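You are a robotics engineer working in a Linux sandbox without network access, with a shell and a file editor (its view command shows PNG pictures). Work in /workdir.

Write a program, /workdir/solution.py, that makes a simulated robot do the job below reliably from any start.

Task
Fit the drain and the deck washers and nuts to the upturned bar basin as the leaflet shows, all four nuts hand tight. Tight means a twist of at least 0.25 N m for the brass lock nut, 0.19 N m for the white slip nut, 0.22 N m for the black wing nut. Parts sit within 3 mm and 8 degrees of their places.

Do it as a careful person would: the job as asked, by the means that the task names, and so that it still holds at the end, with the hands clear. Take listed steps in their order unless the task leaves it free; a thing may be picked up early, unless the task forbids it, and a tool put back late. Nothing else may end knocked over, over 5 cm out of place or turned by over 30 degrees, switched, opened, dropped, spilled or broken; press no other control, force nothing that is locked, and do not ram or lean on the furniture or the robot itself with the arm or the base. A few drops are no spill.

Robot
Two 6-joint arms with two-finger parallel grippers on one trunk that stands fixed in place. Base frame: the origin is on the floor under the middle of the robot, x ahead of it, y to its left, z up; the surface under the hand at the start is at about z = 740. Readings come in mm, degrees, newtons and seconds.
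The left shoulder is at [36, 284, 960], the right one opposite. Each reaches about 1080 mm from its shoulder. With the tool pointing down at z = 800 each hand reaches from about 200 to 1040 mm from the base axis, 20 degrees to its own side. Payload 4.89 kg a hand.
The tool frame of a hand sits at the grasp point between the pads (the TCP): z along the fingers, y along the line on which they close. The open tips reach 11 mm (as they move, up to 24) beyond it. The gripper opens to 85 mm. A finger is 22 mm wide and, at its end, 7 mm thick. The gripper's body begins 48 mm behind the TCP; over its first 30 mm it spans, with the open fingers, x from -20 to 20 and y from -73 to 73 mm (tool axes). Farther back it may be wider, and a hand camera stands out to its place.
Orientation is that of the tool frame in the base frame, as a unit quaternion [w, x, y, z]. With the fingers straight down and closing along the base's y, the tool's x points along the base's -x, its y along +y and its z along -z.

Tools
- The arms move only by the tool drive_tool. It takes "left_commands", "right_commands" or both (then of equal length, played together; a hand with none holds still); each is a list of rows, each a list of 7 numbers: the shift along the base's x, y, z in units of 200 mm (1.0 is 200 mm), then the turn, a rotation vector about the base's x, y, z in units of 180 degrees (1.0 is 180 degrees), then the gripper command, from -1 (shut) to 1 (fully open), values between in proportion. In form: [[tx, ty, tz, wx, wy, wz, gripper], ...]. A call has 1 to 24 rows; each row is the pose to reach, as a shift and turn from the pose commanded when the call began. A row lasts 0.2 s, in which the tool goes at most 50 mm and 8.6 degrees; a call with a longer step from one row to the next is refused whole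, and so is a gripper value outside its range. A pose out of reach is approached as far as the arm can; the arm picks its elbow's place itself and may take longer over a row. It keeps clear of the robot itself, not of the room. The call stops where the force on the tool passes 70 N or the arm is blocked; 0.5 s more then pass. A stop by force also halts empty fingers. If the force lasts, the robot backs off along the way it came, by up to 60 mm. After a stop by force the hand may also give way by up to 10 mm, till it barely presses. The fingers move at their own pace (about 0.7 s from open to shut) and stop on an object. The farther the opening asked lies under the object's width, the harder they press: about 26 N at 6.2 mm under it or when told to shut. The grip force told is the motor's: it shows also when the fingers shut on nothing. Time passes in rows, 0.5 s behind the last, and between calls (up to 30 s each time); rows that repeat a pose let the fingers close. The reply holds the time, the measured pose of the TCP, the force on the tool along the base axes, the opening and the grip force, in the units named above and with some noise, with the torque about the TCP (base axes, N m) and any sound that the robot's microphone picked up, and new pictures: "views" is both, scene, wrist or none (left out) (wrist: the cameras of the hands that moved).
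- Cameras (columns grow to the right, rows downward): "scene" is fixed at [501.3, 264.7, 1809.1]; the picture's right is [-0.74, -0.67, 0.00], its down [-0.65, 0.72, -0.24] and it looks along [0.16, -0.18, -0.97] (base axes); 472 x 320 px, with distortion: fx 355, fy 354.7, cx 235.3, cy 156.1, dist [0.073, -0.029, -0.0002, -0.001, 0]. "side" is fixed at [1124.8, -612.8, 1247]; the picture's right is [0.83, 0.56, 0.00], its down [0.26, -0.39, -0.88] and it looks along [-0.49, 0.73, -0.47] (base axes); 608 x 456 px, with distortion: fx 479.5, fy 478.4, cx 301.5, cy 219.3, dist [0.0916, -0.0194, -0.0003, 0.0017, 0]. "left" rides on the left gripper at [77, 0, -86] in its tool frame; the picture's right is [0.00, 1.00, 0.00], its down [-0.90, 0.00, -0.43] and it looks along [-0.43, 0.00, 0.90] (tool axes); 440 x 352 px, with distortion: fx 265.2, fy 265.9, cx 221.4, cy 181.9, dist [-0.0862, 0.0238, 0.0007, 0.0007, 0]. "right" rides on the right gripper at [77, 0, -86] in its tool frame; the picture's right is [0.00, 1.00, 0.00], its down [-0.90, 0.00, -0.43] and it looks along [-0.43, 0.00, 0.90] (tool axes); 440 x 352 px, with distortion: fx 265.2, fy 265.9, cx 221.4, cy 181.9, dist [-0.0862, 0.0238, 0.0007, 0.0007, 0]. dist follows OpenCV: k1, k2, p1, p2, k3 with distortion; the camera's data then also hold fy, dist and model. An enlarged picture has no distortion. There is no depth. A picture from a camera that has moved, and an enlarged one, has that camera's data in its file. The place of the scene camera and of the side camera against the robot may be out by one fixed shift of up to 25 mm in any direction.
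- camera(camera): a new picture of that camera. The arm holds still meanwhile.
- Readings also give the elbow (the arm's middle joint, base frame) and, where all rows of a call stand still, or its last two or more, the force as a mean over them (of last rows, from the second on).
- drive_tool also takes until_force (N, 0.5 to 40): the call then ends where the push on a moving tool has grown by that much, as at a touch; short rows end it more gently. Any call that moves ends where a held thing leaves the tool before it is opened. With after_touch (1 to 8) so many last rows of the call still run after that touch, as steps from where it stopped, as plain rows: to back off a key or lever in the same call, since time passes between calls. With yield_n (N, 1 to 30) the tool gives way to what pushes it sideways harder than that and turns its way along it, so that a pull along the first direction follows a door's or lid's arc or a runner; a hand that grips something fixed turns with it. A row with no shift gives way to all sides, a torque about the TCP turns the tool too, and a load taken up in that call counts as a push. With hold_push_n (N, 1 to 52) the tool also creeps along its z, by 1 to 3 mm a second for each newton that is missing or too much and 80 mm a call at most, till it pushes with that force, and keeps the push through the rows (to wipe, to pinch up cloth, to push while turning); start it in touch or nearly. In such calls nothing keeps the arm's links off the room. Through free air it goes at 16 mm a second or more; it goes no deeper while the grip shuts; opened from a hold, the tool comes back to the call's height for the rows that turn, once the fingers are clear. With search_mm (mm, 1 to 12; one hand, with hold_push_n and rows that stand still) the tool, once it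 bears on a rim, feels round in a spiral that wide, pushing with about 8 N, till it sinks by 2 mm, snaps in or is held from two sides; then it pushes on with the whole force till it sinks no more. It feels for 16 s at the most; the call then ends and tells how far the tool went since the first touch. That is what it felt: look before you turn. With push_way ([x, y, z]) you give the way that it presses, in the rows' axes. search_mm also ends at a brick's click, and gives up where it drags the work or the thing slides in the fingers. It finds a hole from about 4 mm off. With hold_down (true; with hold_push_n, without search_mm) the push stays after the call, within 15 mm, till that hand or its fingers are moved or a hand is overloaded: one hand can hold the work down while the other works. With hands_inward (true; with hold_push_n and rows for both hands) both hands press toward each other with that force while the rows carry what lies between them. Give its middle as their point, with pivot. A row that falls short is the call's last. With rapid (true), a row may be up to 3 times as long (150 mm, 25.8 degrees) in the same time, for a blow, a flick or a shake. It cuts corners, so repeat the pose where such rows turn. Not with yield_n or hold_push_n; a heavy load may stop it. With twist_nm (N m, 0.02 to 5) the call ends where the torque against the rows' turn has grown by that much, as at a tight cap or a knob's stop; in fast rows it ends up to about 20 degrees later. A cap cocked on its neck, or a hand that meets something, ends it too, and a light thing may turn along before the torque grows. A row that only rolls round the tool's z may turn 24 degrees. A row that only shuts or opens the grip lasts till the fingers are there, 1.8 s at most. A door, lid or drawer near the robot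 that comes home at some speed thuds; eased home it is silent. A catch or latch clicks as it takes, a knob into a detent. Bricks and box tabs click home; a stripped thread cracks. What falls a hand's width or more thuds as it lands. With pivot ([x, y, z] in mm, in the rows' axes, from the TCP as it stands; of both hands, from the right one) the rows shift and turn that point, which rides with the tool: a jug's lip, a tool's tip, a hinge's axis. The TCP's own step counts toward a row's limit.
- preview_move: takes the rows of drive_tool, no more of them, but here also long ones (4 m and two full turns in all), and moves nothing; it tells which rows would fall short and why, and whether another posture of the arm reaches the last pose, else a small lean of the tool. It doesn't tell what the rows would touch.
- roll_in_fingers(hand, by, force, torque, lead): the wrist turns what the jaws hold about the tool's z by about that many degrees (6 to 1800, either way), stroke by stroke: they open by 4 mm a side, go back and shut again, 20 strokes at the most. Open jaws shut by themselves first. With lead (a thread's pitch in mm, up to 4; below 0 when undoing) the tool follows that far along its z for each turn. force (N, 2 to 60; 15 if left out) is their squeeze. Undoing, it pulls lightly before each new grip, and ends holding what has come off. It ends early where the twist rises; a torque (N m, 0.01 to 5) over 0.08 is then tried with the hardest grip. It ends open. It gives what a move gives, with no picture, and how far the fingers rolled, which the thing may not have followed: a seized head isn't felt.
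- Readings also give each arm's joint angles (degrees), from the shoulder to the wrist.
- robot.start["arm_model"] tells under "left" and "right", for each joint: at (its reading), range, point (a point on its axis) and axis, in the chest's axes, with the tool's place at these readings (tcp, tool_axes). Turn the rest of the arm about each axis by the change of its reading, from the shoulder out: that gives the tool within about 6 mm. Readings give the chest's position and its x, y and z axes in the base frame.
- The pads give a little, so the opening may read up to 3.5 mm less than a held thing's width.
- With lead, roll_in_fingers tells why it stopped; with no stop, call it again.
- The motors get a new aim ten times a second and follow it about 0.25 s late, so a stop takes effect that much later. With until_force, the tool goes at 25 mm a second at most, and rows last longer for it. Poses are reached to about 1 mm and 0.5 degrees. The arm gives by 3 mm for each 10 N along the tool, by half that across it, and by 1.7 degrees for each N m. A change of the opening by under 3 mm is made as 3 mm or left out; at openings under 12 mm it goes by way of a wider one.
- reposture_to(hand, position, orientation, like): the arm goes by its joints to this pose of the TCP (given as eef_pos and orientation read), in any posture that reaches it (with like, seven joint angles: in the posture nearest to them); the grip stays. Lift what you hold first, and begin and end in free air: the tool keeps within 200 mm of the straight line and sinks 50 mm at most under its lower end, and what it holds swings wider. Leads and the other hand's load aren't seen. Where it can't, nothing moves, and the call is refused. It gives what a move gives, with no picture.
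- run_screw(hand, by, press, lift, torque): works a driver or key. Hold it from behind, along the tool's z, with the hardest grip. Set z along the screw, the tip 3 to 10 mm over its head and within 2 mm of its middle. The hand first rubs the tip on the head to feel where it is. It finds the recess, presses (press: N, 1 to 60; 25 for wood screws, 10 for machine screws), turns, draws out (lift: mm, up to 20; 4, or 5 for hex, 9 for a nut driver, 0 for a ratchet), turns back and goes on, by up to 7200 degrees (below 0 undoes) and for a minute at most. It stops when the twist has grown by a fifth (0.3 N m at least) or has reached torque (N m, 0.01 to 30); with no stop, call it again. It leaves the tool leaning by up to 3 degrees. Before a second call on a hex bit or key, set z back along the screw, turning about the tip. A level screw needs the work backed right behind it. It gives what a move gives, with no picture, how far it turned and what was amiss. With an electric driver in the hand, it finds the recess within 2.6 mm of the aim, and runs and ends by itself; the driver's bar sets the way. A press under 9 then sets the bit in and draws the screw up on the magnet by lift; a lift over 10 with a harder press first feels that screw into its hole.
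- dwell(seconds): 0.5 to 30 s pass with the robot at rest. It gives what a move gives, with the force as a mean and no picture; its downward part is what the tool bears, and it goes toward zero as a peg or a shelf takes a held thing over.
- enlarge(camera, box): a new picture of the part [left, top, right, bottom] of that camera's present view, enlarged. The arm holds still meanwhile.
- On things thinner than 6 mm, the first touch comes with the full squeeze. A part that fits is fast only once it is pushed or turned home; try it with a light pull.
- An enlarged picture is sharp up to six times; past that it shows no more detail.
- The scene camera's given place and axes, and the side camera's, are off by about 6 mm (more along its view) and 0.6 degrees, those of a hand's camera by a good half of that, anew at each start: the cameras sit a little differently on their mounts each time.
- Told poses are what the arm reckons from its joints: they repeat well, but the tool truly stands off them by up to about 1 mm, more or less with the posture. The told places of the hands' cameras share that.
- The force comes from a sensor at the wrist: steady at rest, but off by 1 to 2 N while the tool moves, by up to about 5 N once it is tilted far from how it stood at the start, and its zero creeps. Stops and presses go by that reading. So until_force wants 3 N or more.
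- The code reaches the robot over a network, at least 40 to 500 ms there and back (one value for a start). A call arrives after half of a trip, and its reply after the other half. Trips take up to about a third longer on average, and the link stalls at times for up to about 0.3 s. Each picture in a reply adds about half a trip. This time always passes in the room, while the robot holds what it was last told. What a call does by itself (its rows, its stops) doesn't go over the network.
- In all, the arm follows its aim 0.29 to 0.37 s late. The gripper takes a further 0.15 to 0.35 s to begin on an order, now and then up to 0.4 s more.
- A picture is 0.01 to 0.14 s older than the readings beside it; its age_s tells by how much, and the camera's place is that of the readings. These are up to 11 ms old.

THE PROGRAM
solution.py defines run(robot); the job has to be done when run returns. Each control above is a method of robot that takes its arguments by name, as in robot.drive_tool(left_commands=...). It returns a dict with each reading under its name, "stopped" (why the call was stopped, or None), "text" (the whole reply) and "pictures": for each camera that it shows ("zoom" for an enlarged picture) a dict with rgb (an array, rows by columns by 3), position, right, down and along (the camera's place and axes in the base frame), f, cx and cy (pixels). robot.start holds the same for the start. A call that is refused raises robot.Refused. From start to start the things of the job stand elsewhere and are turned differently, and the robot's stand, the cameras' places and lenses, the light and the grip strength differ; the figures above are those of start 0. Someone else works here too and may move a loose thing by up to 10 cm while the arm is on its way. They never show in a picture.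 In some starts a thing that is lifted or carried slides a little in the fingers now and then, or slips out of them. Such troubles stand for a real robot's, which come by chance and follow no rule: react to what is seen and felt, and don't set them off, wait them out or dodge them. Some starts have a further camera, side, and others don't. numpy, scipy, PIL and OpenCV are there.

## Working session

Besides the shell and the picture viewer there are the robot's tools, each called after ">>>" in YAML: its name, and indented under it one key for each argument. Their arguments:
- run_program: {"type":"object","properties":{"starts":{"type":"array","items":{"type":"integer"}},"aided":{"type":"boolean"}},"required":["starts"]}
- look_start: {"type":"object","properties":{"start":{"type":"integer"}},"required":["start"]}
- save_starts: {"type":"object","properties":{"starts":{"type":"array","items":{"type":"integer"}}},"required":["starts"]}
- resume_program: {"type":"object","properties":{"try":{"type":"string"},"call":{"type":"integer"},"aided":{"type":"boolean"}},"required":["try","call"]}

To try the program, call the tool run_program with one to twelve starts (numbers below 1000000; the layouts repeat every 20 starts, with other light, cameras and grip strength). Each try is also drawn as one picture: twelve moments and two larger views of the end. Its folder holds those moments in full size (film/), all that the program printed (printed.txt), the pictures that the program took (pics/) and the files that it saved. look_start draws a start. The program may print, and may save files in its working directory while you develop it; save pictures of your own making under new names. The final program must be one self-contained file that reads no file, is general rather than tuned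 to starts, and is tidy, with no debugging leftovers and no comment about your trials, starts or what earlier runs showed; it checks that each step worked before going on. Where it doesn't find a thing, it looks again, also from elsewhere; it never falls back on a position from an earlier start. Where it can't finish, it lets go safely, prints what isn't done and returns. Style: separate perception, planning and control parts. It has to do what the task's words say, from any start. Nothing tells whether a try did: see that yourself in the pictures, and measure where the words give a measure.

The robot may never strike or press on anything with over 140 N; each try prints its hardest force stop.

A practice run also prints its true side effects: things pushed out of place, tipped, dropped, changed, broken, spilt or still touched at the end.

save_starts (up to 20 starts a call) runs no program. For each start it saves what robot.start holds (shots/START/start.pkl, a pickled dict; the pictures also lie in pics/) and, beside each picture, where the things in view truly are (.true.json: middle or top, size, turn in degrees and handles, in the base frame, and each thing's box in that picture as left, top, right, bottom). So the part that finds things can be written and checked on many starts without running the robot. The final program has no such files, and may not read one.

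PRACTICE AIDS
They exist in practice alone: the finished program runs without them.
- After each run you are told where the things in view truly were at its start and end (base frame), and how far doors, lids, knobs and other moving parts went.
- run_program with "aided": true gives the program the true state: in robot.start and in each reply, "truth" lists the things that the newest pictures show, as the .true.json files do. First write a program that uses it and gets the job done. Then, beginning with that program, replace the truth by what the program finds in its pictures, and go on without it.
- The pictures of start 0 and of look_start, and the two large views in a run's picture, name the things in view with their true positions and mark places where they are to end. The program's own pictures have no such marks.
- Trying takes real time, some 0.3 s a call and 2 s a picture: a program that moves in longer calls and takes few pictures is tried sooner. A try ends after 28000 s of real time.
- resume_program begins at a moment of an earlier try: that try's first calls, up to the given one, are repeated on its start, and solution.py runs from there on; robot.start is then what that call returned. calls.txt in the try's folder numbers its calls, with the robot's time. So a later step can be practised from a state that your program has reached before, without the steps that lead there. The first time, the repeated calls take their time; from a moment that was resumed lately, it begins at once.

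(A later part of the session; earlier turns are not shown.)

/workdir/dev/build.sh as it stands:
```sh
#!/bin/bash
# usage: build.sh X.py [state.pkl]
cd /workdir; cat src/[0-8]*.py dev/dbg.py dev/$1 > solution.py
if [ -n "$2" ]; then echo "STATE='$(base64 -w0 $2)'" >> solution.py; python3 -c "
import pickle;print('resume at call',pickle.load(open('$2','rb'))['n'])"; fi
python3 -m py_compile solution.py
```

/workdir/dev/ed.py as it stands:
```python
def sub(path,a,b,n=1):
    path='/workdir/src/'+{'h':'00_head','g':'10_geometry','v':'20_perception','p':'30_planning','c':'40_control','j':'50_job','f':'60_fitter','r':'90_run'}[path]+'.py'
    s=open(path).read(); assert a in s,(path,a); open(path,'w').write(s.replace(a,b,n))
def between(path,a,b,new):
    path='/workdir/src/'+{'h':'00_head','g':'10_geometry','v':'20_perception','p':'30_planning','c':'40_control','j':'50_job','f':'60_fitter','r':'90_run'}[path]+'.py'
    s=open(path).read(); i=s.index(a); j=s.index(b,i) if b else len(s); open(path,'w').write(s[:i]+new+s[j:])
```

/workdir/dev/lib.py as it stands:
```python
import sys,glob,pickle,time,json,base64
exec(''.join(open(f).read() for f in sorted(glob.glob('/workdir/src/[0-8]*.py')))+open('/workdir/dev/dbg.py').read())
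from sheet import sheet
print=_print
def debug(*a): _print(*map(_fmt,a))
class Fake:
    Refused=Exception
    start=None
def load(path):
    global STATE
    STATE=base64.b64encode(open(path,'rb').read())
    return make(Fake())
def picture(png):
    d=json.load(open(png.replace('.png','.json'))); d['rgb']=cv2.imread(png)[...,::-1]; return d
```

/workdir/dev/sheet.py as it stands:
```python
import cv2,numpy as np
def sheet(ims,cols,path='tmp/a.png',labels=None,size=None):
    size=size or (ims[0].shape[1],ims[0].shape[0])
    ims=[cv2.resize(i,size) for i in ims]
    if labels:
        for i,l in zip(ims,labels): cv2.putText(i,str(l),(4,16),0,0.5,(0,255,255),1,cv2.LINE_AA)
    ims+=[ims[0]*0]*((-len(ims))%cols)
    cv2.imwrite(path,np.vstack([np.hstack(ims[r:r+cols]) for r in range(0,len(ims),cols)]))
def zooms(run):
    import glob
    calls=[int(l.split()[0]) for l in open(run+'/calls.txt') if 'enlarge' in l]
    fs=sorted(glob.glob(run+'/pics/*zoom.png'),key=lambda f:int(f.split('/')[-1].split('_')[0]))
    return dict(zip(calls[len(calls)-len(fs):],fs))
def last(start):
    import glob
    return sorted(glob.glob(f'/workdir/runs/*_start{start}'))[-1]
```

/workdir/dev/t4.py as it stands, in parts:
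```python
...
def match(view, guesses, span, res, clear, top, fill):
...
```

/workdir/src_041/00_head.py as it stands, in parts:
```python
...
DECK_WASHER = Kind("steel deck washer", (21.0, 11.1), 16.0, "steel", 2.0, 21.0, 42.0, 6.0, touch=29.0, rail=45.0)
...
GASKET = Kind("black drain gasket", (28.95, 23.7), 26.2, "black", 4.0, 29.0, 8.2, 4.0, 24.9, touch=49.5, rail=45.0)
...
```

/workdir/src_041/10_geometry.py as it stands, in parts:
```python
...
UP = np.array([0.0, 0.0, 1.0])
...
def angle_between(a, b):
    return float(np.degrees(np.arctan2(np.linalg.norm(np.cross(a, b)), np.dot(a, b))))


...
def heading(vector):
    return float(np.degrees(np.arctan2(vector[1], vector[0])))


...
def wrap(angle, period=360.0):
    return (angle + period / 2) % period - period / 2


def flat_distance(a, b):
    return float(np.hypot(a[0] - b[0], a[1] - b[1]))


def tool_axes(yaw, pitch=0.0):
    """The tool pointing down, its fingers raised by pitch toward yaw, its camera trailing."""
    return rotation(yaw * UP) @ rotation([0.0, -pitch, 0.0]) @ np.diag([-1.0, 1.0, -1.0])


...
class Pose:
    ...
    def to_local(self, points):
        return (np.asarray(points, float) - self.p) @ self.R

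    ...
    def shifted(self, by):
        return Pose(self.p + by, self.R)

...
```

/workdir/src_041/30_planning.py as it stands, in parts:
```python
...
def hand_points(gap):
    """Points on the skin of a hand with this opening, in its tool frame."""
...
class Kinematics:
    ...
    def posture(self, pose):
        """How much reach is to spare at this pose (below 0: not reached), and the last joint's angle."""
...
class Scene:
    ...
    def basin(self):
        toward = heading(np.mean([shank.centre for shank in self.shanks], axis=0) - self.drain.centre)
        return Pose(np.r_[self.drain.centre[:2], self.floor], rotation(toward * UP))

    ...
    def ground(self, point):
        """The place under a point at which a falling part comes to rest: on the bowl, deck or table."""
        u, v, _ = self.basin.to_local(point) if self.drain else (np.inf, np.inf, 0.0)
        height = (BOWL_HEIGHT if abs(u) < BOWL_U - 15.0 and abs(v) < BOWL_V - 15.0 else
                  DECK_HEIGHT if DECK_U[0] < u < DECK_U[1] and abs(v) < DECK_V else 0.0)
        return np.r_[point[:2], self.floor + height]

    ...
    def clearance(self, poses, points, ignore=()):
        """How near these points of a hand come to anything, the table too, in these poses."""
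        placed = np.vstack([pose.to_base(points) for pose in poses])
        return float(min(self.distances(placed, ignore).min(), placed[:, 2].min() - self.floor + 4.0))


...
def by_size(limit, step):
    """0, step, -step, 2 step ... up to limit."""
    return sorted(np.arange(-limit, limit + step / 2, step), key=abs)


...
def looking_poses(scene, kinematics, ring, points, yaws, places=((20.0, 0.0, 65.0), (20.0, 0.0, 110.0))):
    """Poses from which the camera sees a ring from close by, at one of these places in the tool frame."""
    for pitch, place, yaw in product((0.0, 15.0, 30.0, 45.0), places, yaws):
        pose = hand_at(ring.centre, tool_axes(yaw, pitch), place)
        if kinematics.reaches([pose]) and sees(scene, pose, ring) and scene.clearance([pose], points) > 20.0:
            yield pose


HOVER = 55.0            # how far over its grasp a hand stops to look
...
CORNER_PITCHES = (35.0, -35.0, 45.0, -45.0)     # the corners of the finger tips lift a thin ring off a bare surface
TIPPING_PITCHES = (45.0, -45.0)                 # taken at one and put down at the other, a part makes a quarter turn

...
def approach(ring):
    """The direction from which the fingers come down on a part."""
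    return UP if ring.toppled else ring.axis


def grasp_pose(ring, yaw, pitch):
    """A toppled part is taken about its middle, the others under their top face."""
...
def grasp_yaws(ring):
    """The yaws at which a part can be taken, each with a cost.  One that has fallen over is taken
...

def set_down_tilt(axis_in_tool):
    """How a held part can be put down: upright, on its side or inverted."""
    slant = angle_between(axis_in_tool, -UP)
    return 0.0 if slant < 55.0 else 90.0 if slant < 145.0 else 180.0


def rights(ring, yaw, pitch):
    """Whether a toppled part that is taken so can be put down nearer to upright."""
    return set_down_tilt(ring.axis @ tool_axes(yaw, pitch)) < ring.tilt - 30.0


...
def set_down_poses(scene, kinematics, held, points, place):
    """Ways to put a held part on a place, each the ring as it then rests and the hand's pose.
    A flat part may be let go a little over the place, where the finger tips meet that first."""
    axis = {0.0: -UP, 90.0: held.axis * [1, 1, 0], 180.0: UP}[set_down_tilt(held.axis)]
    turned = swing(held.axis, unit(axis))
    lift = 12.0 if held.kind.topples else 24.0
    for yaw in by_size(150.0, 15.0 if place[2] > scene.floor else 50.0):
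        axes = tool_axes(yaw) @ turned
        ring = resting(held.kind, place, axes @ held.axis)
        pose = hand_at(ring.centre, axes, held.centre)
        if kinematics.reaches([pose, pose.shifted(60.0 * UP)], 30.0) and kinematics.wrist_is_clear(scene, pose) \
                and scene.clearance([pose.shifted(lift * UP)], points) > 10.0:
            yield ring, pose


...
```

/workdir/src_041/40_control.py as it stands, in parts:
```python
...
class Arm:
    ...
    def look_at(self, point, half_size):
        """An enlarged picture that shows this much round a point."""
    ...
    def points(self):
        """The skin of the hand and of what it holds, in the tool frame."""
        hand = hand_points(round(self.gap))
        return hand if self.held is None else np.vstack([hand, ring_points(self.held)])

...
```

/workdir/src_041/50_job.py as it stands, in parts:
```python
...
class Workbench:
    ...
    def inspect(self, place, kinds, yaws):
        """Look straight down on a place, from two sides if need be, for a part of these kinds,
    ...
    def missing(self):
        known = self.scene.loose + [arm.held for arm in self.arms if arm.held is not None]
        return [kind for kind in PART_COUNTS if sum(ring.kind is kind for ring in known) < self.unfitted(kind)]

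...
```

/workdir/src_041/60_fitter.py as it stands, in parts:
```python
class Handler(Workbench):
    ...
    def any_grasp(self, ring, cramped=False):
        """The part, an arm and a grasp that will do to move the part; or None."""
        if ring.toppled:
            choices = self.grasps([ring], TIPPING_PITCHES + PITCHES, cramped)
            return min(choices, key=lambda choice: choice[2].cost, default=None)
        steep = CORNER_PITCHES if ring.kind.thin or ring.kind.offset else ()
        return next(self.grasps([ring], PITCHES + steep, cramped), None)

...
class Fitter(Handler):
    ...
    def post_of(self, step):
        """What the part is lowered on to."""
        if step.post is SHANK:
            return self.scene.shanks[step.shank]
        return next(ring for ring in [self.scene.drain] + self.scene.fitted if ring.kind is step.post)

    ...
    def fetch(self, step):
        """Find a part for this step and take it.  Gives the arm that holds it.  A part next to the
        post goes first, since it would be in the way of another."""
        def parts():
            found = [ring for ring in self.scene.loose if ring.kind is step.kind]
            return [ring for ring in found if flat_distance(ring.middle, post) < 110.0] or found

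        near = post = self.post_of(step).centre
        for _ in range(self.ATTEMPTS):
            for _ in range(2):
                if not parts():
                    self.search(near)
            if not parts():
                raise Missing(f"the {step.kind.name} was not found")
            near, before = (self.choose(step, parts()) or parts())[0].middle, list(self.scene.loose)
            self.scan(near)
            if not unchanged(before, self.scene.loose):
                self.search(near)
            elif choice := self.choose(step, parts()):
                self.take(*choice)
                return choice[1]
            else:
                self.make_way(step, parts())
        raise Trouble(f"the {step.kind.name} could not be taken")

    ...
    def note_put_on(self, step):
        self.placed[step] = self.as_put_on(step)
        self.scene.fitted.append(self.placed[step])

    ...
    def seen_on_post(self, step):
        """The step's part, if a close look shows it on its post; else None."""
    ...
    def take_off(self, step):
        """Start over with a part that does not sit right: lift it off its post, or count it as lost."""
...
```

```bash
cd /workdir/dev; cat > t18.py <<'EOF'
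from lib import *
for path,kind in (('../runs/040_start514/state_trouble631.pkl',GASKET),('../runs/040_start511/state_trouble114.pkl',DECK_WASHER)):
    j=load(path); ring=[r for r in j.scene.loose if r.kind is kind and not r.level][0]
    print(ring.middle,ring.tilt,heading(ring.axis),'drain',j.scene.drain.centre,j.scene.leaflet,j.scene.basin.to_local(ring.middle))
    for arm in j.arms:
      for pitch in (0,22,-22,35,-35,45,-45,55,-55):
        best=[]
        for yaw,_ in grasp_yaws(ring):
            pose=grasp_pose(ring,yaw,pitch).shifted(3*approach(ring)); way=[pose.shifted(h*approach(ring)) for h in (HOVER,33,16,0)]
            room=j.scene.clearance(way,hand_points(kind.width+7),[ring]); 
            best.append((round(room,1),round(yaw),round(arm.kinematics.posture(way[0])[0]),round(arm.kinematics.posture(pose)[0]),round(angle_between(ring.axis@pose.R,-UP))))
        print(arm.side,pitch,sorted(best,reverse=True)[:2],sorted(best,key=lambda b:-b[2])[:1])
EOF
python3 t18.py
```

```text
[887.  -63.3 885.3] 45.144572489632836 -13.952854995413725 drain [846.  -63.6 901. ] (np.float64(1000.0), np.float64(-270.0), np.float64(140.0)) [-40.8  -4.4 145.3]
left 0 [(10.0, -160, -294, -249, 0), (9.3, -20, -310, -266, 0)] [(5.0, -110, -292, -247, 0)]
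left 22 [(10.9, -20, -216, -170, 22), (9.5, -10, -223, -177, 22)] [(6.9, -40, -210, -164, 22)]
left -22 [(12.0, -160, -229, -183, 22), (10.2, -150, -240, -195, 22)] [(8.5, 160, -207, -161, 22)]
left 35 [(12.8, -20, -155, -109, 35), (11.4, -10, -165, -119, 35)] [(8.8, -40, -147, -101, 35)]
left -35 [(14.2, -160, -183, -138, 35), (12.5, -150, -201, -156, 35)] [(5.9, 150, -146, -100, 35)]
left 45 [(14.6, -20, -108, -62, 45), (13.3, -10, -119, -74, 45)] [(10.2, -40, -99, -52, 45)]
left -45 [(15.0, -160, -146, -101, 45), (12.6, -150, -167, -123, 45)] [(7.4, 150, -98, -52, 45)]
left 55 [(13.0, -20, -62, -17, 55), (11.3, -10, -75, -30, 55)] [(9.6, -40, -51, -5, 55)]
left -55 [(13.2, -160, -107, -63, 55), (11.6, -150, -132, -88, 55)] [(5.5, 150, -51, -5, 55)]
right 0 [(10.0, -160, -220, -179, 0), (9.3, -20, -204, -162, 0)] [(1.4, -60, -200, -159, 0)]
right 22 [(10.9, -20, -128, -86, 22), (9.5, -10, -120, -78, 22)] [(0.8, 10, -112, -69, 22)]
right -22 [(12.0, -160, -119, -76, 22), (10.2, -150, -115, -73, 22)] [(7.6, -140, -115, -72, 22)]
right 35 [(12.8, -20, -80, -38, 35), (11.4, -10, -66, -24, 35)] [(-0.6, 20, -48, -5, 35)]
right -35 [(14.2, -160, -55, -12, 35), (12.5, -150, -50, -7, 35)] [(9.9, -140, -50, -7, 35)]
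right 45 [(14.6, -20, -42, -1, 45), (13.3, -10, -24, 17, 45)] [(-0.6, 20, 1, 44, 45)]
right -45 [(15.0, -160, -6, 36, 45), (12.6, -150, -1, 42, 45)] [(10.8, -140, 0, 43, 45)]
right 55 [(13.0, -20, -4, 36, 55), (11.3, -10, 16, 57, 55)] [(-2.2, 20, 47, 89, 55)]
right -55 [(13.2, -160, 39, 80, 55), (11.6, -150, 46, 88, 55)] [(10.4, -140, 47, 89, 55)]
[694.1 -14.3 765.7] 58.47268115188155 -40.6989940697045 drain [848.3  84.  901. ] (np.float64(990.0), np.float64(-160.0), np.float64(260.0)) [158.8  90.7  25.7]
left 0 [(9.7, 139, 149, 157, 58), (9.7, -41, 149, 157, 58)] [(9.7, -41, 149, 157, 58)]
left 22 [(9.2, -41, 247, 250, 80), (-14.2, 139, 44, 52, 36)] [(9.2, -41, 247, 250, 80)]
left -22 [(9.2, 139, 247, 250, 80), (-14.2, -41, 44, 52, 36)] [(9.2, 139, 247, 250, 80)]
left 35 [(8.8, -41, 292, 291, 93), (-27.0, 139, -16, -9, 23)] [(8.8, -41, 292, 291, 93)]
left -35 [(8.8, 139, 292, 291, 93), (-27.0, -41, -16, -9, 23)] [(8.8, 139, 292, 291, 93)]
left 45 [(8.1, -41, 301, 306, 103), (-38.4, 139, -59, -53, 13)] [(8.1, -41, 301, 306, 103)]
left -45 [(8.1, 139, 301, 306, 103), (-38.4, -41, -59, -53, 13)] [(8.1, 139, 301, 306, 103)]
left 55 [(7.8, -41, 289, 299, 113), (-40.4, 139, -98, -94, 3)] [(7.8, -41, 289, 299, 113)]
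left -55 [(7.8, 139, 289, 299, 113), (-40.4, -41, -98, -94, 3)] [(7.8, 139, 289, 299, 113)]
right 0 [(9.7, 139, 165, 173, 58), (9.7, -41, 165, 173, 58)] [(9.7, -41, 165, 173, 58)]
right 22 [(9.2, -41, 191, 197, 80), (-14.2, 139, 129, 137, 36)] [(9.2, -41, 191, 197, 80)]
right -22 [(9.2, 139, 191, 197, 80), (-14.2, -41, 129, 137, 36)] [(9.2, 139, 191, 197, 80)]
right 35 [(8.8, -41, 201, 203, 93), (-27.0, 139, 104, 111, 23)] [(8.8, -41, 201, 203, 93)]
right -35 [(8.8, 139, 201, 203, 93), (-27.0, -41, 104, 111, 23)] [(8.8, 139, 201, 203, 93)]
right 45 [(8.1, -41, 205, 204, 103), (-38.4, 139, 83, 89, 13)] [(8.1, -41, 205, 204, 103)]
right -45 [(8.1, 139, 205, 204, 103), (-38.4, -41, 83, 89, 13)] [(8.1, 139, 205, 204, 103)]
right 55 [(7.8, -41, 205, 201, 113), (-40.4, 139, 60, 64, 3)] [(7.8, -41, 205, 201, 113)]
right -55 [(7.8, 139, 205, 201, 113), (-40.4, -41, 60, 64, 3)] [(7.8, 139, 205, 201, 113)]
```

```bash
cd /workdir/dev; python3 - <<'EOF'
from ed import *
sub('p','''def set_down_tilt(axis_in_tool):''','''def set_down_tilt(kind, axis_in_tool):''')
sub('p','''    return 0.0 if slant < 55.0 else 90.0 if slant < 145.0 else 180.0''','''    return 0.0 if slant < (55.0 if kind.under else 66.0) else 90.0 if slant < 145.0 else 180.0''')
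sub('p','set_down_tilt(ring.axis @ tool_axes(yaw, pitch))','set_down_tilt(ring.kind, ring.axis @ tool_axes(yaw, pitch))')
sub('p','set_down_tilt(held.axis)','set_down_tilt(held.kind, held.axis)')
sub('p','''TIPPING_PITCHES = (45.0, -45.0) ''','''WALL_PITCHES = (35.0, -35.0, 45.0, -45.0, 55.0, -55.0)      # for a soft ring that leans
TIPPING_PITCHES = (45.0, -45.0) ''')
sub('f','''        steep = CORNER_PITCHES if ring.kind.thin or ring.kind.offset else ()''','''        steep = CORNER_PITCHES if ring.kind.thin else WALL_PITCHES if ring.kind.offset else ()''')
EOF
grep -n "def inspect(self" -A18 ../src/50_job.py; grep -n "def search" -A18 ../src/50_job.py; grep -n "def seen_on_post" -A28 ../src/60_fitter.py;  grep -n "def secure" -A40 ../src/60_fitter.py; grep -n "def close_stations" -A8 ../src/50_job.py
```

```text
148:    def inspect(self, place, kinds, yaws):
149-        """Look straight down on a place, from two sides if need be, for a part of these kinds,
150-        however it may lie.  Gives it, or None."""
151-        mark = Ring(SHANK, place + 20.0 * UP)
152-        looks = ((arm, pose) for arm in self.arms_by_nearness(place) for pose in
153-                 looking_poses(self.scene, arm.kinematics, mark, arm.points(), yaws, [(55.0, 0.0, 150.0)]))
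154-        for arm, pose in islice(looks, 2):
155-            self.travel(arm, pose)
156-            view = arm.look_at(mark.centre, 30.0 + max(max(kind.radius, kind.height / 2) for kind in kinds))
157-            debug("inspect", place, arm.side)
158-            rings = filter(None, [find_resting(view, kind, place + 2.0 * UP, 35.0) for kind in kinds])
159-            if ring := self.enter(arm, view, list(rings)):
160-                return ring
161-        return None
162-
163-    def unfitted(self, kind):
164-        return PART_COUNTS[kind] - sum(ring.kind is kind for ring in self.scene.fitted)
165-
166-    def missing(self):
170:    def search(self, near):
171-        """Look for the parts that are missing, first round the given point and then everywhere.
172-        One that fell near a post may lean against that."""
173-        def nearest(points):
174-            return sorted(points, key=lambda point: flat_distance(point, near))
175-
176-        for post in [self.scene.drain] + self.scene.shanks:
177-            if self.missing() and flat_distance(post.centre, near) < 100.0:
178-                self.inspect(self.scene.ground(post.centre), self.missing(), by_size(150.0, 50.0))
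179-        around = [near[:2] + 100.0 * direction(yaw)[:2] for yaw in (90.0, 0.0, -90.0, 180.0)]
180-        patches = nearest(PATCHES)
181-        for point in nearest(self.glances)[:3] + patches[:3] + around + patches[3:] + nearest(MORE_PATCHES):
182-            if not self.missing():
183-                return
184-            self.scan(point)
185-
186-    def place_basin(self):
187-        """Take a drain and two shanks that stand as they do on the basin, if such were seen."""
188-        drains, shanks = ([ring for ring in self.posts if ring.kind is kind] for kind in (DRAIN, SHANK))
257:    def seen_on_post(self, step):
258-        """The step's part, if a close look shows it on its post; else None."""
259-        guess, post, arms = self.as_put_on(step), self.post_of(step), self.last_used_first()
260-        if step.post is SHANK or guess.centre[2] > post.centre[2]:
261-            seen = self.close_look(guess, arms, 6.0, 10.0)
262-        else:
263-            top = min(post.centre[2], guess.centre[2] + 26.0)
264-            views = (arm.look_at(guess.centre, guess.kind.radius + 18.0) for arm in self.close_stations(post, arms))
265-            seen = next(filter(None, (ring_round_post(view, guess, top) for view in views)), None)
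266-        debug("on post", seen and (seen.centre - guess.centre, seen.tilt, seen.support))
267-        there = seen and flat_distance(seen.centre, guess.centre) < 8.0 and seen.centre[2] > guess.centre[2] - 6.0
268-        return seen if there else None
269-
270-    def take_off(self, step):
271-        """Start over with a part that does not sit right: lift it off its post, or count it as lost."""
272-        seen = self.seen_on_post(step)
273-        self.scene.fitted.remove(self.placed.pop(step))
274-        if seen and (choice := self.any_grasp(seen)):
275-            self.scene.loose.append(seen)
276-            self.take(*choice)
277-        elif seen:
278-            self.note_put_on(step)
279-
280-    def sight(self, step, arms):
281-        """Look at the top of what stands on the step's post.  Gives that ring as it is seen."""
282-        cap = self.scene.cap_of(self.post_of(step))
283-        seen = self.close_look(cap, arms, 3.0, 5.0 if len(cap.kind.edges) > 1 else 0.01, any_tint=True)
284-        debug("sight", cap.kind.name, seen and (seen.centre - cap.centre, seen.tilt, seen.support))
285-        if seen is None:
406:    def secure(self, step):
407-        """Screw or press the part home, and check that it sits where it belongs."""
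408-        ring = self.placed[step]
409-        if step.twist:
410-            self.screw_down(step)
411-        if ring.kind.touch:
412-            error = self.press_home(step)
413-        else:
414-            seen = self.sight(step, self.last_used_first())
415-            error = max(abs(seen.centre[2] - ring.centre[2]) - 1.0, seen.tilt / 3.0)
416-        debug("SECURED", ring.kind.name, error)
417-        if abs(error) > SEAT_TOLERANCE:
418-            raise Trouble(f"the {ring.kind.name} is {abs(error):.1f} mm off its seat")
419-        if ring.kind in (GASKET, RED_RING) and not self.seen_on_post(step):
420-            raise Trouble(f"the {ring.kind.name} is not to be seen round the drain")
421-
422-    def recover(self, step):
423-        """Bring what is known up to date after a trouble.  A part that was lost over its post may
424-        have gone on to it."""
425-        for arm in self.arms:
426-            if arm.bumped_at is not None:
427-                near, arm.bumped_at = arm.bumped_at, None
428-                self.refind_basin()
429-                self.scan(near)
430-            if arm.lost_at is not None:
431-                near, arm.lost_at = arm.lost_at, None
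432-                if flat_distance(near, self.post_of(step).centre) < 30.0 and self.seen_on_post(step):
433-                    self.note_put_on(step)
434-                else:
435-                    self.search(near)
436-
437-    def fit(self, step):
438-        """Do one step of the leaflet, over again where it fails."""
439-        checks = 0
440-        for _ in range(self.ATTEMPTS):
441-            try:
442-                self.recover(step)
443-                if checks >= 2 and not step.twist:
444-                    checks = 0
445-                    self.take_off(step)
446-                if step not in self.placed:
269:    def close_stations(self, ring, arms):
270-        """Go to up to three poses from which one of these arms sees a ring from close by.  Gives that arm at each."""
271-        looks = ((arm, pose) for arm in arms for pose in looking_poses(
272-            self.scene, arm.kinematics, ring, arm.points(), [wrap(arm.aim.yaw + turn) for turn in by_size(150.0, 50.0)]))
273-        for arm, pose in islice(looks, 3):
274-            self.travel(arm, pose)
275-            yield arm
276-
277-    def close_look(self, ring, arms, level_doubt, tilt_doubt, any_tint=False):
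```

```bash
cd /workdir; diff <(cat src/*.py) <(cat src_041/*.py) | head -60; grep -h "sight white tailpiece washer\|sight chrome" runs/03[3-9]_*/log.txt | sed 's/.*sight //' | python3 -c "
import sys,re,numpy as np
d={}
for l in sys.stdin:
    m=re.match(r'([a-z ]+) \(\[([^\]]*)\], ([\d.]+), ([\d.]+)',l)
    if m: d.setdefault(m[1],[]).append([float(x) for x in m[2].split()]+[float(m[3]),float(m[4])])
for k,v in d.items():
    v=np.array(v); print(k,len(v),'lat',np.sort(np.hypot(v[:,0],v[:,1]))[-8:].round(1),'dz',np.sort(v[:,2])[[0,1,-2,-1]],'tilt',np.sort(v[:,3])[-4:],'sup',np.sort(v[:,4])[:4])
"; grep -h "on post (" runs/03[3-9]_*/log.txt runs/040*/log.txt | sed 's/.*on post //' | awk '{print}' | python3 -c "
import sys,re,numpy as np
v=[]
for l in sys.stdin:
    m=re.match(r'\(\[([^\]]*)\], ([\d.]+), ([\d.]+)',l); v.append([float(x) for x in m[1].split()]+[float(m[2]),float(m[3])])
v=np.array(v); print(v[np.argsort(-np.hypot(v[:,0],v[:,1]))][:8])"
```

```text
245,247c245,247
<     def face_edges(self, eye, plain=False):
<         """Points and tangents of the edges of its upper face.  On a plain ring, such as a thin one of
<         one even colour, a wall that faces the eye shows its lower edge and not its upper."""
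---
>     def face_edges(self, eye):
>         """Points and tangents of the edges of its upper face.  On a thin ring of one even colour,
>         a wall that faces the eye shows its lower edge and not its upper."""
250c250
<         if plain or self.kind.rail and self.kind.tint != "steel":
---
>         if self.kind.rail and self.kind.tint != "steel":
340,341d339
<         elif whole and ring.kind.height > 10.0 and not ring.lying and not ring.inverted:
<             edges.append(ring.face_edges(eye, plain=True))
540,541c538
<     steep = (39.0, 52.0) if kind.flange else np.arange(33.0, 60.0 if kind.under else 76.0, 6.0)
<     tilts = [(tilt, 13.0) for tilt in (0.0, 13.0, 26.0)] + [(tilt, 13.0 if kind.flange else 8.0) for tilt in steep]
---
>     tilts = [(tilt, 13.0) for tilt in (0.0, 13.0, 26.0, 39.0, 52.0)]
545a543,544
>     else:
>         tilts += [(63.0, 10.0), (72.0, 8.0)]
1049d1047
< WALL_PITCHES = (35.0, -35.0, 45.0, -45.0, 55.0, -55.0)      # for a soft ring that leans
1099c1097
< def set_down_tilt(kind, axis_in_tool):
---
> def set_down_tilt(axis_in_tool):
1102c1100
<     return 0.0 if slant < (55.0 if kind.under else 66.0) else 90.0 if slant < 145.0 else 180.0
---
>     return 0.0 if slant < 55.0 else 90.0 if slant < 145.0 else 180.0
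1107c1105
<     return set_down_tilt(ring.kind, ring.axis @ tool_axes(yaw, pitch)) < ring.tilt - 30.0
---
>     return set_down_tilt(ring.axis @ tool_axes(yaw, pitch)) < ring.tilt - 30.0
1159c1157
<     axis = {0.0: -UP, 90.0: held.axis * [1, 1, 0], 180.0: UP}[set_down_tilt(held.kind, held.axis)]
---
>     axis = {0.0: -UP, 90.0: held.axis * [1, 1, 0], 180.0: UP}[set_down_tilt(held.axis)]
1831c1829
<         steep = CORNER_PITCHES if ring.kind.thin else WALL_PITCHES if ring.kind.offset else ()
---
>         steep = CORNER_PITCHES if ring.kind.thin or ring.kind.offset else ()
white tailpiece washer 20 lat [0.5 0.5 0.5 0.5 0.5 0.5 0.5 0.5] dz [-12.2 -12.1   0.5   0.5] tilt [0.33 0.35 0.39 0.65] sup [0.51 0.51 0.52 0.52]
chrome tailpiece 33 lat [0.7 0.8 0.8 1.1 1.4 1.5 1.9 2.4] dz [-0.9 -0.7  0.3  0.7] tilt [0.73 0.74 0.74 0.8 ] sup [0.85 0.86 0.89 0.89]
[[10.5   2.3   2.1   1.03  0.51]
 [-3.9  -8.7   3.8   0.56  0.92]
 [ 5.5   3.7  -1.1   8.27  0.45]
 [ 5.9  -2.2  -1.9   4.92  0.38]
 [ 0.9  -1.4   4.6   4.59  0.44]
 [ 1.   -0.9   3.    5.15  0.48]
 [-1.   -0.6   0.6   2.57  0.48]
 [ 0.6  -0.8  -0.5   0.88  0.6 ]]
```

```bash
cd /workdir/dev; python3 - <<'EOF'
from ed import *
sub('j','def inspect(self, place, kinds, yaws):','def inspect(self, place, kinds, yaws, span=35.0):')
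sub('j','view = arm.look_at(mark.centre, 30.0 + max(max(kind.radius, kind.height / 2) for kind in kinds))','view = arm.look_at(mark.centre, span - 5.0 + max(max(kind.radius, kind.height / 2) for kind in kinds))')
sub('j','place + 2.0 * UP, 35.0) for kind','place + 2.0 * UP, span) for kind')
sub('j','self.inspect(self.scene.ground(post.centre), self.missing(), by_size(150.0, 50.0))','self.inspect(self.scene.ground(post.centre), self.missing(), by_size(150.0, 50.0), 52.0)')
sub('j','''        looks = ((arm, pose) for arm in arms for pose in looking_poses(
            self.scene, arm.kinematics, ring, arm.points(), [wrap(arm.aim.yaw + turn) for turn in by_size(150.0, 50.0)]))
''','''        turns = by_size(150.0, 50.0)
        looks = ((arm, pose) for arm in arms for pose in looking_poses(
            self.scene, arm.kinematics, ring, arm.points(), [wrap(arm.aim.yaw + turn) for turn in turns]))
''')
sub('f','''        there = seen and flat_distance(seen.centre, guess.centre) < 8.0 and seen.centre[2] > guess.centre[2] - 6.0
        return seen if there else None
''','''        if seen is None or seen.centre[2] < guess.centre[2] - 6.0:
            return None
        return seen if flat_distance(seen.centre, guess.centre) < (14.0 if seen.support > 0.75 else 8.0) else None
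''')
sub('f','''            error = max(abs(seen.centre[2] - ring.centre[2]) - 1.0, seen.tilt / 3.0)
''','''            error = max(abs(seen.centre[2] - ring.centre[2]) - 1.0, seen.tilt / 3.0,
                        flat_distance(seen.centre, ring.centre) - 2.0)
''')
sub('f','''        have gone on to it."""
        for arm in self.arms:''','''        have gone on to it, or be perched on its rim."""
        for arm in self.arms:''')
sub('f','''                if flat_distance(near, self.post_of(step).centre) < 30.0 and self.seen_on_post(step):
                    self.note_put_on(step)
                else:''','''                post = self.post_of(step).centre
                if flat_distance(near, post) < 30.0 and (seen := self.seen_on_post(step)):
                    self.note_put_on(step)
                    if flat_distance(seen.centre, post) > 4.5:
                        self.take_off(step)
                else:''')
EOF
cat full.py; cat late.py; grep -n "troubled" ../src/*.py
```

```text
def run(robot):
    job = make(robot)
    try:
        if not job.scene.drain: job.survey()
        debug('leaflet',job.scene.leaflet,[(r.kind.name,r.centre,r.tilt,r.support) for r in job.scene.loose])
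        for arm in job.arms:
            if not arm.correction.any(): job.calibrate(arm)
        for i,step in enumerate(LEAFLET):
            if step not in job.done:
                save_state(job,f'step{i}'); job.fit(step)
    except Trouble as trouble:
        print(f"Stopping: {trouble}.")
    job.withdraw()
    undone = [step.kind.name for step in LEAFLET if step not in job.done]
    print("Not done: " + ", ".join(undone) + "." if undone else "ALL DONE")
# test: parts let go just over their posts (some off the axis); tp washer and tailpiece taken off again
def run(robot):
    job = make(robot)
    if not job.scene.drain: job.survey()
    for arm in job.arms:
        if not arm.correction.any(): job.calibrate(arm)
    lower=job.lower; secure=job.secure; seen=set(); fails=Counter()
    off=[0,0,6,25][int(abs(robot.start['left_eef_pos'][2])*10)%4]
    debug('OFFSET',off)
    def lower2(self,arm,step,post,yaw,low):
        i=LEAFLET.index(step)
        if i not in seen and i in (4,5,6,7,8,9):
            if off: arm.move(arm.aim.shifted(np.array([0,off,3.0])))
            seen.add(i); keep=arm.asked_gap; held=arm.held; arm.held=None; arm.set_gap(arm.gap+8); arm.set_gap(arm.gap); arm.lost_at=arm.pose.to_base(held.centre)
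            raise Trouble('test slip')
        return lower(arm,step,post,yaw,low)
    def secure2(self,step):
        i=LEAFLET.index(step)
        if i in (5,7,8) and fails[i]<2: fails[i]+=1; raise Trouble('test check')
        return secure(step)
    Fitter.lower=lower2; Fitter.secure=secure2
    try:
        for i,step in enumerate(LEAFLET): 
            if step not in job.done: save_state(job,f'step{i}'); job.fit(step)
        print('ALL DONE')
    except Trouble as t: print('Stopping',t)
    job.withdraw()
../src/60_fitter.py:463:                troubled(self)
```

```bash
cd /workdir/dev; ./build.sh lean.py; ls -la ../solution.py
```

```text
-rw-r--r-- 1 agent agent 116111 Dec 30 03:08 ../solution.py
```

>>> run_program:
  starts: [502,504,506,508,511,514]
  aided: false

```text
start 502: the program ran to its end; ended at 352 s after 142 calls; force stops 0; side effects: barsink washer0 is still touched; picture: runs/042_start502/film.png
truly, at the start (base frame, mm): upturned bar basin middle [811.0, -80.0, 822.0], turned -91.0 degrees; black drain gasket middle [650.0, 210.0, 754.0], turned -90.0 degrees; red friction ring middle [749.0, 206.0, 753.0], turned -93.0 degrees; white tailpiece washer middle [781.0, 159.0, 746.0], turned -63.0 degrees; chrome tailpiece middle [850.0, -309.0, 790.0], turned -1.0 degrees; steel deck washer middle [658.0, -280.0, 753.0], turned -90.0 degrees; steel deck washer middle [726.0, -280.0, 753.0], turned -90.0 degrees; brass lock nut middle [652.0, 392.0, 746.0], turned 81.0 degrees; white slip nut middle [650.0, -390.0, 748.0], turned -28.0 degrees; black wing nut middle [579.0, 170.0, 758.0], turned 94.0 degrees; black wing nut middle [920.0, -422.0, 758.0], turned -33.0 degrees
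truly, at the end (base frame, mm): upturned bar basin middle [811.0, -80.0, 822.0], turned -91.0 degrees; black drain gasket middle [650.0, 210.0, 754.0], turned -90.0 degrees; red friction ring middle [749.0, 206.0, 753.0], turned -93.0 degrees; white tailpiece washer middle [781.0, 159.0, 746.0], turned -63.0 degrees; chrome tailpiece middle [850.0, -309.0, 790.0], turned -1.0 degrees; steel deck washer middle [430.0, -430.0, 1074.0], turned -66.0 degrees; steel deck washer middle [726.0, -280.0, 753.0], turned -90.0 degrees; brass lock nut middle [652.0, 392.0, 746.0], turned 81.0 degrees; white slip nut middle [650.0, -390.0, 748.0], turned -28.0 degrees; black wing nut middle [579.0, 170.0, 758.0], turned 94.0 degrees; black wing nut middle [920.0, -422.0, 758.0], turned -33.0 degrees
[116] Trying again: test slip steel deck washer [  4.3 -25.1  27.5].
[141] Trying again: there is no room to put the steel deck washer down.
[141] Trying again: there is no room to put the steel deck washer down.
[141] Trying again: there is no room to put the steel deck washer down.
[141] Trying again: there is no room to put the steel deck washer down.
[141] Trying again: there is no room to put the steel deck washer down.
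[141] Trying again: there is no room to put the steel deck washer down.
[141] Trying again: there is no room to put the steel deck washer down.
[141] Trying again: there is no room to put the steel deck washer down.
[141] Trying again: there is no room to put the steel deck washer down.
[141] Stopping the steel deck washer could not be fitted

start 504: the program ran to its end; ended at 336 s after 128 calls; force stops 0; side effects: barsink washer0 is still touched; picture: runs/042_start504/film.png
truly, at the start (base frame, mm): upturned bar basin middle [775.0, 68.0, 822.0], turned -81.0 degrees; black drain gasket middle [645.0, 307.0, 754.0], turned -88.0 degrees; red friction ring middle [740.0, 310.0, 753.0], turned -90.0 degrees; white tailpiece washer middle [557.0, 351.0, 746.0], turned -112.0 degrees; chrome tailpiece middle [848.0, -267.0, 790.0], turned 3.0 degrees; steel deck washer middle [658.0, -180.0, 753.0], turned -90.0 degrees; steel deck washer middle [726.0, -180.0, 753.0], turned -90.0 degrees; brass lock nut middle [755.0, 442.0, 746.0], turned -142.0 degrees; white slip nut middle [775.0, -328.0, 748.0], turned 75.0 degrees; black wing nut middle [853.0, 442.0, 758.0], turned 31.0 degrees; black wing nut middle [864.0, -196.0, 758.0], turned -104.0 degrees
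truly, at the end (base frame, mm): upturned bar basin middle [775.0, 68.0, 822.0], turned -81.0 degrees; black drain gasket middle [645.0, 307.0, 754.0], turned -88.0 degrees; red friction ring middle [740.0, 310.0, 753.0], turned -90.0 degrees; white tailpiece washer middle [557.0, 351.0, 746.0], turned -112.0 degrees; chrome tailpiece middle [848.0, -267.0, 790.0], turned 3.0 degrees; steel deck washer middle [429.0, -430.0, 1077.0], turned -113.0 degrees; steel deck washer middle [726.0, -180.0, 753.0], turned -90.0 degrees; brass lock nut middle [755.0, 442.0, 746.0], turned -142.0 degrees; white slip nut middle [775.0, -328.0, 748.0], turned 75.0 degrees; black wing nut middle [853.0, 442.0, 758.0], turned 31.0 degrees; black wing nut middle [864.0, -196.0, 758.0], turned -104.0 degrees
[102] Trying again: test slip steel deck washer [19.9 -0.8 19.8].
[127] Trying again: there is no room to put the steel deck washer down.
[127] Trying again: there is no room to put the steel deck washer down.
[127] Trying again: there is no room to put the steel deck washer down.
[127] Trying again: there is no room to put the steel deck washer down.
[127] Trying again: there is no room to put the steel deck washer down.
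[127] Trying again: there is no room to put the steel deck washer down.
[127] Trying again: there is no room to put the steel deck washer down.
[127] Trying again: there is no room to put the steel deck washer down.
[127] Trying again: there is no room to put the steel deck washer down.
[127] Stopping the steel deck washer could not be fitted

start 506: the program ran to its end; ended at 2197 s after 852 calls; force stops 0; side effects: none; picture: runs/042_start506/film.png
truly, at the start (base frame, mm): upturned bar basin middle [673.0, -61.0, 822.0], turned -95.0 degrees; black drain gasket middle [600.0, 210.0, 754.0], turned -90.0 degrees; red friction ring middle [697.0, 211.0, 753.0], turned -92.0 degrees; white tailpiece washer middle [811.0, 372.0, 746.0], turned 70.0 degrees; chrome tailpiece middle [559.0, -367.0, 790.0], turned 172.0 degrees; steel deck washer middle [608.0, -280.0, 753.0], turned -90.0 degrees; steel deck washer middle [672.0, -283.0, 753.0], turned -92.0 degrees; brass lock nut middle [892.0, 352.0, 746.0], turned -133.0 degrees; white slip nut middle [777.0, -512.0, 748.0], turned 76.0 degrees; black wing nut middle [836.0, 154.0, 758.0], turned -79.0 degrees; black wing nut middle [812.0, -374.0, 758.0], turned 52.0 degrees
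truly, at the end (base frame, mm): upturned bar basin middle [673.0, -61.0, 822.0], turned -95.0 degrees; black drain gasket middle [716.0, -64.0, 870.0], turned -53.0 degrees; red friction ring middle [719.0, -159.0, 865.0], turned -101.0 degrees; white tailpiece washer middle [811.0, 372.0, 746.0], turned 70.0 degrees; chrome tailpiece middle [559.0, -367.0, 790.0], turned 172.0 degrees; steel deck washer middle [555.0, 24.0, 749.0], turned -95.0 degrees; steel deck washer middle [542.0, -125.0, 749.0], turned -52.0 degrees; brass lock nut middle [892.0, 352.0, 746.0], turned -133.0 degrees; white slip nut middle [777.0, -512.0, 748.0], turned 76.0 degrees; black wing nut middle [542.0, -125.0, 768.0], turned -10.0 degrees; black wing nut middle [555.0, 24.0, 768.0], turned -7.0 degrees
[137] Trying again: test slip steel deck washer [-16.4  -5.7  28. ].
[260] Trying again: test slip black wing nut [18.4 -4.5 27.8].
[560] Trying again: test slip black drain gasket [ 15.2 -20.6  12.9].
[648] Trying again: test slip red friction ring [ -0.4 -43.9  12.6].
[667] Trying again: the fingers missed the red friction ring.
[685] Trying again: the fingers missed the red friction ring.
[703] Trying again: the fingers missed the red friction ring.
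[726] Trying again: the fingers missed the red friction ring.
[749] Trying again: the fingers missed the red friction ring.
[775] Trying again: the fingers missed the red friction ring.
[802] Trying again: the fingers missed the red friction ring.
[828] Trying again: the fingers missed the red friction ring.
[851] Trying again: the fingers missed the red friction ring.
[851] Stopping the red friction ring could not be fitted

start 508: the program ran to its end; ended at 5151 s after 2227 calls; force stops 0; side effects: barsink tail on the floor; picture: runs/042_start508/film.png
truly, at the start (base frame, mm): upturned bar basin middle [709.0, 157.0, 822.0], turned 93.0 degrees; black drain gasket middle [637.0, 410.0, 754.0], turned -86.0 degrees; red friction ring middle [740.0, 410.0, 753.0], turned -90.0 degrees; white tailpiece washer middle [775.0, 445.0, 746.0], turned 176.0 degrees; chrome tailpiece middle [812.0, -65.0, 790.0], turned -80.0 degrees; steel deck washer middle [658.0, -80.0, 753.0], turned -90.0 degrees; steel deck washer middle [726.0, -80.0, 753.0], turned -90.0 degrees; brass lock nut middle [877.0, 483.0, 746.0], turned -141.0 degrees; white slip nut middle [912.0, -169.0, 748.0], turned -16.0 degrees; black wing nut middle [660.0, 526.0, 758.0], turned -124.0 degrees; black wing nut middle [582.0, -177.0, 758.0], turned -128.0 degrees
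truly, at the end (base frame, mm): upturned bar basin middle [708.0, 156.0, 822.0], turned 93.0 degrees; black drain gasket middle [666.0, 153.0, 870.0], turned -168.0 degrees; red friction ring middle [666.0, 153.0, 873.0], turned -84.0 degrees; white tailpiece washer middle [666.0, 153.0, 907.0], turned -95.0 degrees; chrome tailpiece middle [765.0, 60.0, 20.0], turned -157.0 degrees; steel deck washer middle [837.0, 89.0, 749.0], turned 61.0 degrees; steel deck washer middle [828.0, 239.0, 749.0], turned -162.0 degrees; brass lock nut middle [666.0, 154.0, 880.0], turned -139.0 degrees; white slip nut middle [912.0, -169.0, 748.0], turned -16.0 degrees; black wing nut middle [837.0, 88.0, 768.0], turned -165.0 degrees; black wing nut middle [829.0, 238.0, 768.0], turned 122.0 degrees
[101] Trying again: test slip steel deck washer [21.  11.  27.9].
[229] Trying again: test slip black wing nut [-4.6 17.1 12.1].
[510] Trying again: test slip black drain gasket [  8.4 -19.   14.5].
[597] Trying again: test slip red friction ring [-26.1  36.2  19.1].
[676] Trying again: test slip brass lock nut [-41.   20.5  26.3].
[818] Trying again: test slip white tailpiece washer [-4.2 -8.1 14.7].
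[863] Trying again: test slip chrome tailpiece [ 12.3 -24.1  29.1].
[1938] Trying again: the chrome tailpiece could not be taken.
[2226] Stopping the chrome tailpiece was not found

start 511: the program ran to its end; ended at 5864 s after 1890 calls; force stops 0; side effects: none; picture: runs/042_start511/film.png
truly, at the start (base frame, mm): upturned bar basin middle [806.0, 82.0, 822.0], turned -87.0 degrees; black drain gasket middle [650.0, 310.0, 754.0], turned -90.0 degrees; red friction ring middle [740.0, 310.0, 753.0], turned -90.0 degrees; white tailpiece washer middle [647.0, 448.0, 746.0], turned -72.0 degrees; chrome tailpiece middle [665.0, -287.0, 790.0], turned 30.0 degrees; steel deck washer middle [653.0, -179.0, 753.0], turned -92.0 degrees; steel deck washer middle [726.0, -180.0, 753.0], turned -90.0 degrees; brass lock nut middle [751.0, 427.0, 746.0], turned 169.0 degrees; white slip nut middle [816.0, -178.0, 748.0], turned 21.0 degrees; black wing nut middle [672.0, 526.0, 758.0], turned -98.0 degrees; black wing nut middle [876.0, -337.0, 758.0], turned -131.0 degrees
truly, at the end (base frame, mm): upturned bar basin middle [806.0, 82.0, 822.0], turned -87.0 degrees; black drain gasket middle [847.0, 84.0, 870.0], turned 152.0 degrees; red friction ring middle [848.0, 83.0, 873.0], turned -70.0 degrees; white tailpiece washer middle [623.0, 402.0, 746.0], turned 113.0 degrees; chrome tailpiece middle [665.0, -287.0, 790.0], turned 30.0 degrees; steel deck washer middle [685.0, 1.0, 749.0], turned -113.0 degrees; steel deck washer middle [678.0, 151.0, 749.0], turned -130.0 degrees; brass lock nut middle [848.0, 84.0, 880.0], turned -38.0 degrees; white slip nut middle [816.0, -178.0, 748.0], turned 21.0 degrees; black wing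 nut middle [677.0, 151.0, 768.0], turned 172.0 degrees; black wing nut middle [685.0, 1.0, 768.0], turned 158.0 degrees
[95] Trying again: test slip steel deck washer [  8.1 -16.2  16.4].
[207] Trying again: the fingers missed the black wing nut.
[233] Trying again: test slip black wing nut [20.1 24.9 23.3].
[508] Trying again: test slip black drain gasket [-31.8 -32.5  22.3].
[567] Trying again: test slip red friction ring [37.8  0.4 25.1].
[618] Trying again: the red friction ring is not where it was.
[710] Trying again: test slip brass lock nut [  3.8 -26.   13. ].
[868] Trying again: test slip white tailpiece washer [12.6 12.1 21.4].
[1009] Trying again: the white tailpiece washer could not be taken.
[1119] Trying again: the white tailpiece washer could not be taken.
[1229] Trying again: the white tailpiece washer could not be taken.
[1339] Trying again: the white tailpiece washer could not be taken.
[1449] Trying again: the white tailpiece washer could not be taken.
[1559] Trying again: the white tailpiece washer could not be taken.
[1669] Trying again: the white tailpiece washer could not be taken.
[1779] Trying again: the white tailpiece washer could not be taken.
[1889] Trying again: the white tailpiece washer could not be taken.
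[1889] Stopping the white tailpiece washer could not be fitted

start 514: the program crashed; ended at 1420 s after 571 calls; force stops 0; side effects: none; picture: runs/042_start514/film.png
truly, at the start (base frame, mm): upturned bar basin middle [805.0, -59.0, 822.0], turned -96.0 degrees; black drain gasket middle [647.0, 207.0, 754.0], turned -93.0 degrees; red friction ring middle [766.0, 210.0, 753.0], turned -97.0 degrees; white tailpiece washer middle [914.0, 199.0, 746.0], turned -12.0 degrees; chrome tailpiece middle [842.0, -372.0, 790.0], turned -20.0 degrees; steel deck washer middle [655.0, -275.0, 753.0], turned -90.0 degrees; steel deck washer middle [724.0, -277.0, 753.0], turned -90.0 degrees; brass lock nut middle [556.0, 198.0, 746.0], turned -12.0 degrees; white slip nut middle [795.0, -528.0, 748.0], turned -158.0 degrees; black wing nut middle [721.0, 420.0, 758.0], turned -21.0 degrees; black wing nut middle [883.0, -284.0, 758.0], turned -5.0 degrees
truly, at the end (base frame, mm): upturned bar basin middle [804.0, -59.0, 822.0], turned -96.0 degrees; black drain gasket middle [886.0, -60.0, 887.0], turned -109.0 degrees; red friction ring middle [766.0, 210.0, 753.0], turned -97.0 degrees; white tailpiece washer middle [914.0, 199.0, 746.0], turned -12.0 degrees; chrome tailpiece middle [842.0, -372.0, 790.0], turned -20.0 degrees; steel deck washer middle [687.0, 29.0, 749.0], turned -34.0 degrees; steel deck washer middle [672.0, -120.0, 749.0], turned -49.0 degrees; brass lock nut middle [556.0, 198.0, 746.0], turned -12.0 degrees; white slip nut middle [795.0, -528.0, 748.0], turned -158.0 degrees; black wing nut middle [672.0, -121.0, 768.0], turned -7.0 degrees; black wing nut middle [687.0, 28.0, 768.0], turned -7.0 degrees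; leaflet middle [1109.0, -60.0, 873.0], turned -90.0 degrees
[126] Trying again: test slip steel deck washer [-8.4 -7.  22. ].
[243] Trying again: test slip black wing nut [-28.9   8.5  18.6].
[527] Trying again: test slip black drain gasket [42.4  2.1 13.3].
[561] Trying again: the right arm has no free way.
Traceback (most recent call last):
  File "solution.py", line 2300, in run
    if step not in job.done: save_state(job,f'step{i}'); job.fit(step)
                                                         ~~~~~~~^^^^^^
  File "solution.py", line 2189, in fit
    self.put_on(holder or self.fetch(step), step)
                          ~~~~~~~~~~^^^^^^
  File "solution.py", line 1921, in fetch
    self.scan(near)
    ~~~~~~~~~^^^^^^
  File "solution.py", line 1524, in scan
    self.confirm(arm, spot)
    ~~~~~~~~~~~~^^^^^^^^^^^
  File "solution.py", line 1538, in confirm
    whole = [find_resting(view, guess.kind, place, 18.0) for guess in guesses if guess.kind in PART_COUNTS]
             ~~~~~~~~~~~~^^^^^^^^^^^^^^^^^^^^^^^^^^^^^^^
  File "solution.py", line 577, in find_resting
    ring = match_poses(view, resting_poses(kind, place), span)
  File "solution.py", line 569, in match_poses
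    fits += [(fit_ring(view, fit_ring(view, peak, 5.0, 10.0, reach=2.5), 5.0, 6.0, reach=1.0, whole=True), peak)
              ~~~~~~~~^^^^^^^^^^^^^^^^^^^^^^^^^^^^^^^^^^^^^^^^^^^^^^^^^^^^^^^^^^^^^^^^^^^^^^^^^^^^^^^^^^^
  File "solution.py", line 404, in fit_ring
    jacobian = np.array([edge_misses(view, ring_at(x + step), edges, whole) - misses
                         ~~~~~~~~~~~^^^^^^^^^^^^^^^^^^^^^^^^^^^^^^^^^^^^^^^
  File "solution.py", line 375, in edge_misses
    return ((view.outline(ring, whole)[0] - found) * normals).sum(axis=1)[good]
             ~~~~~~~~~~~~~~~~~~~~~~~~~~~~~^~~~~~~
ValueError: operands could not be broadcast together with shapes (192,2) (384,2)
```

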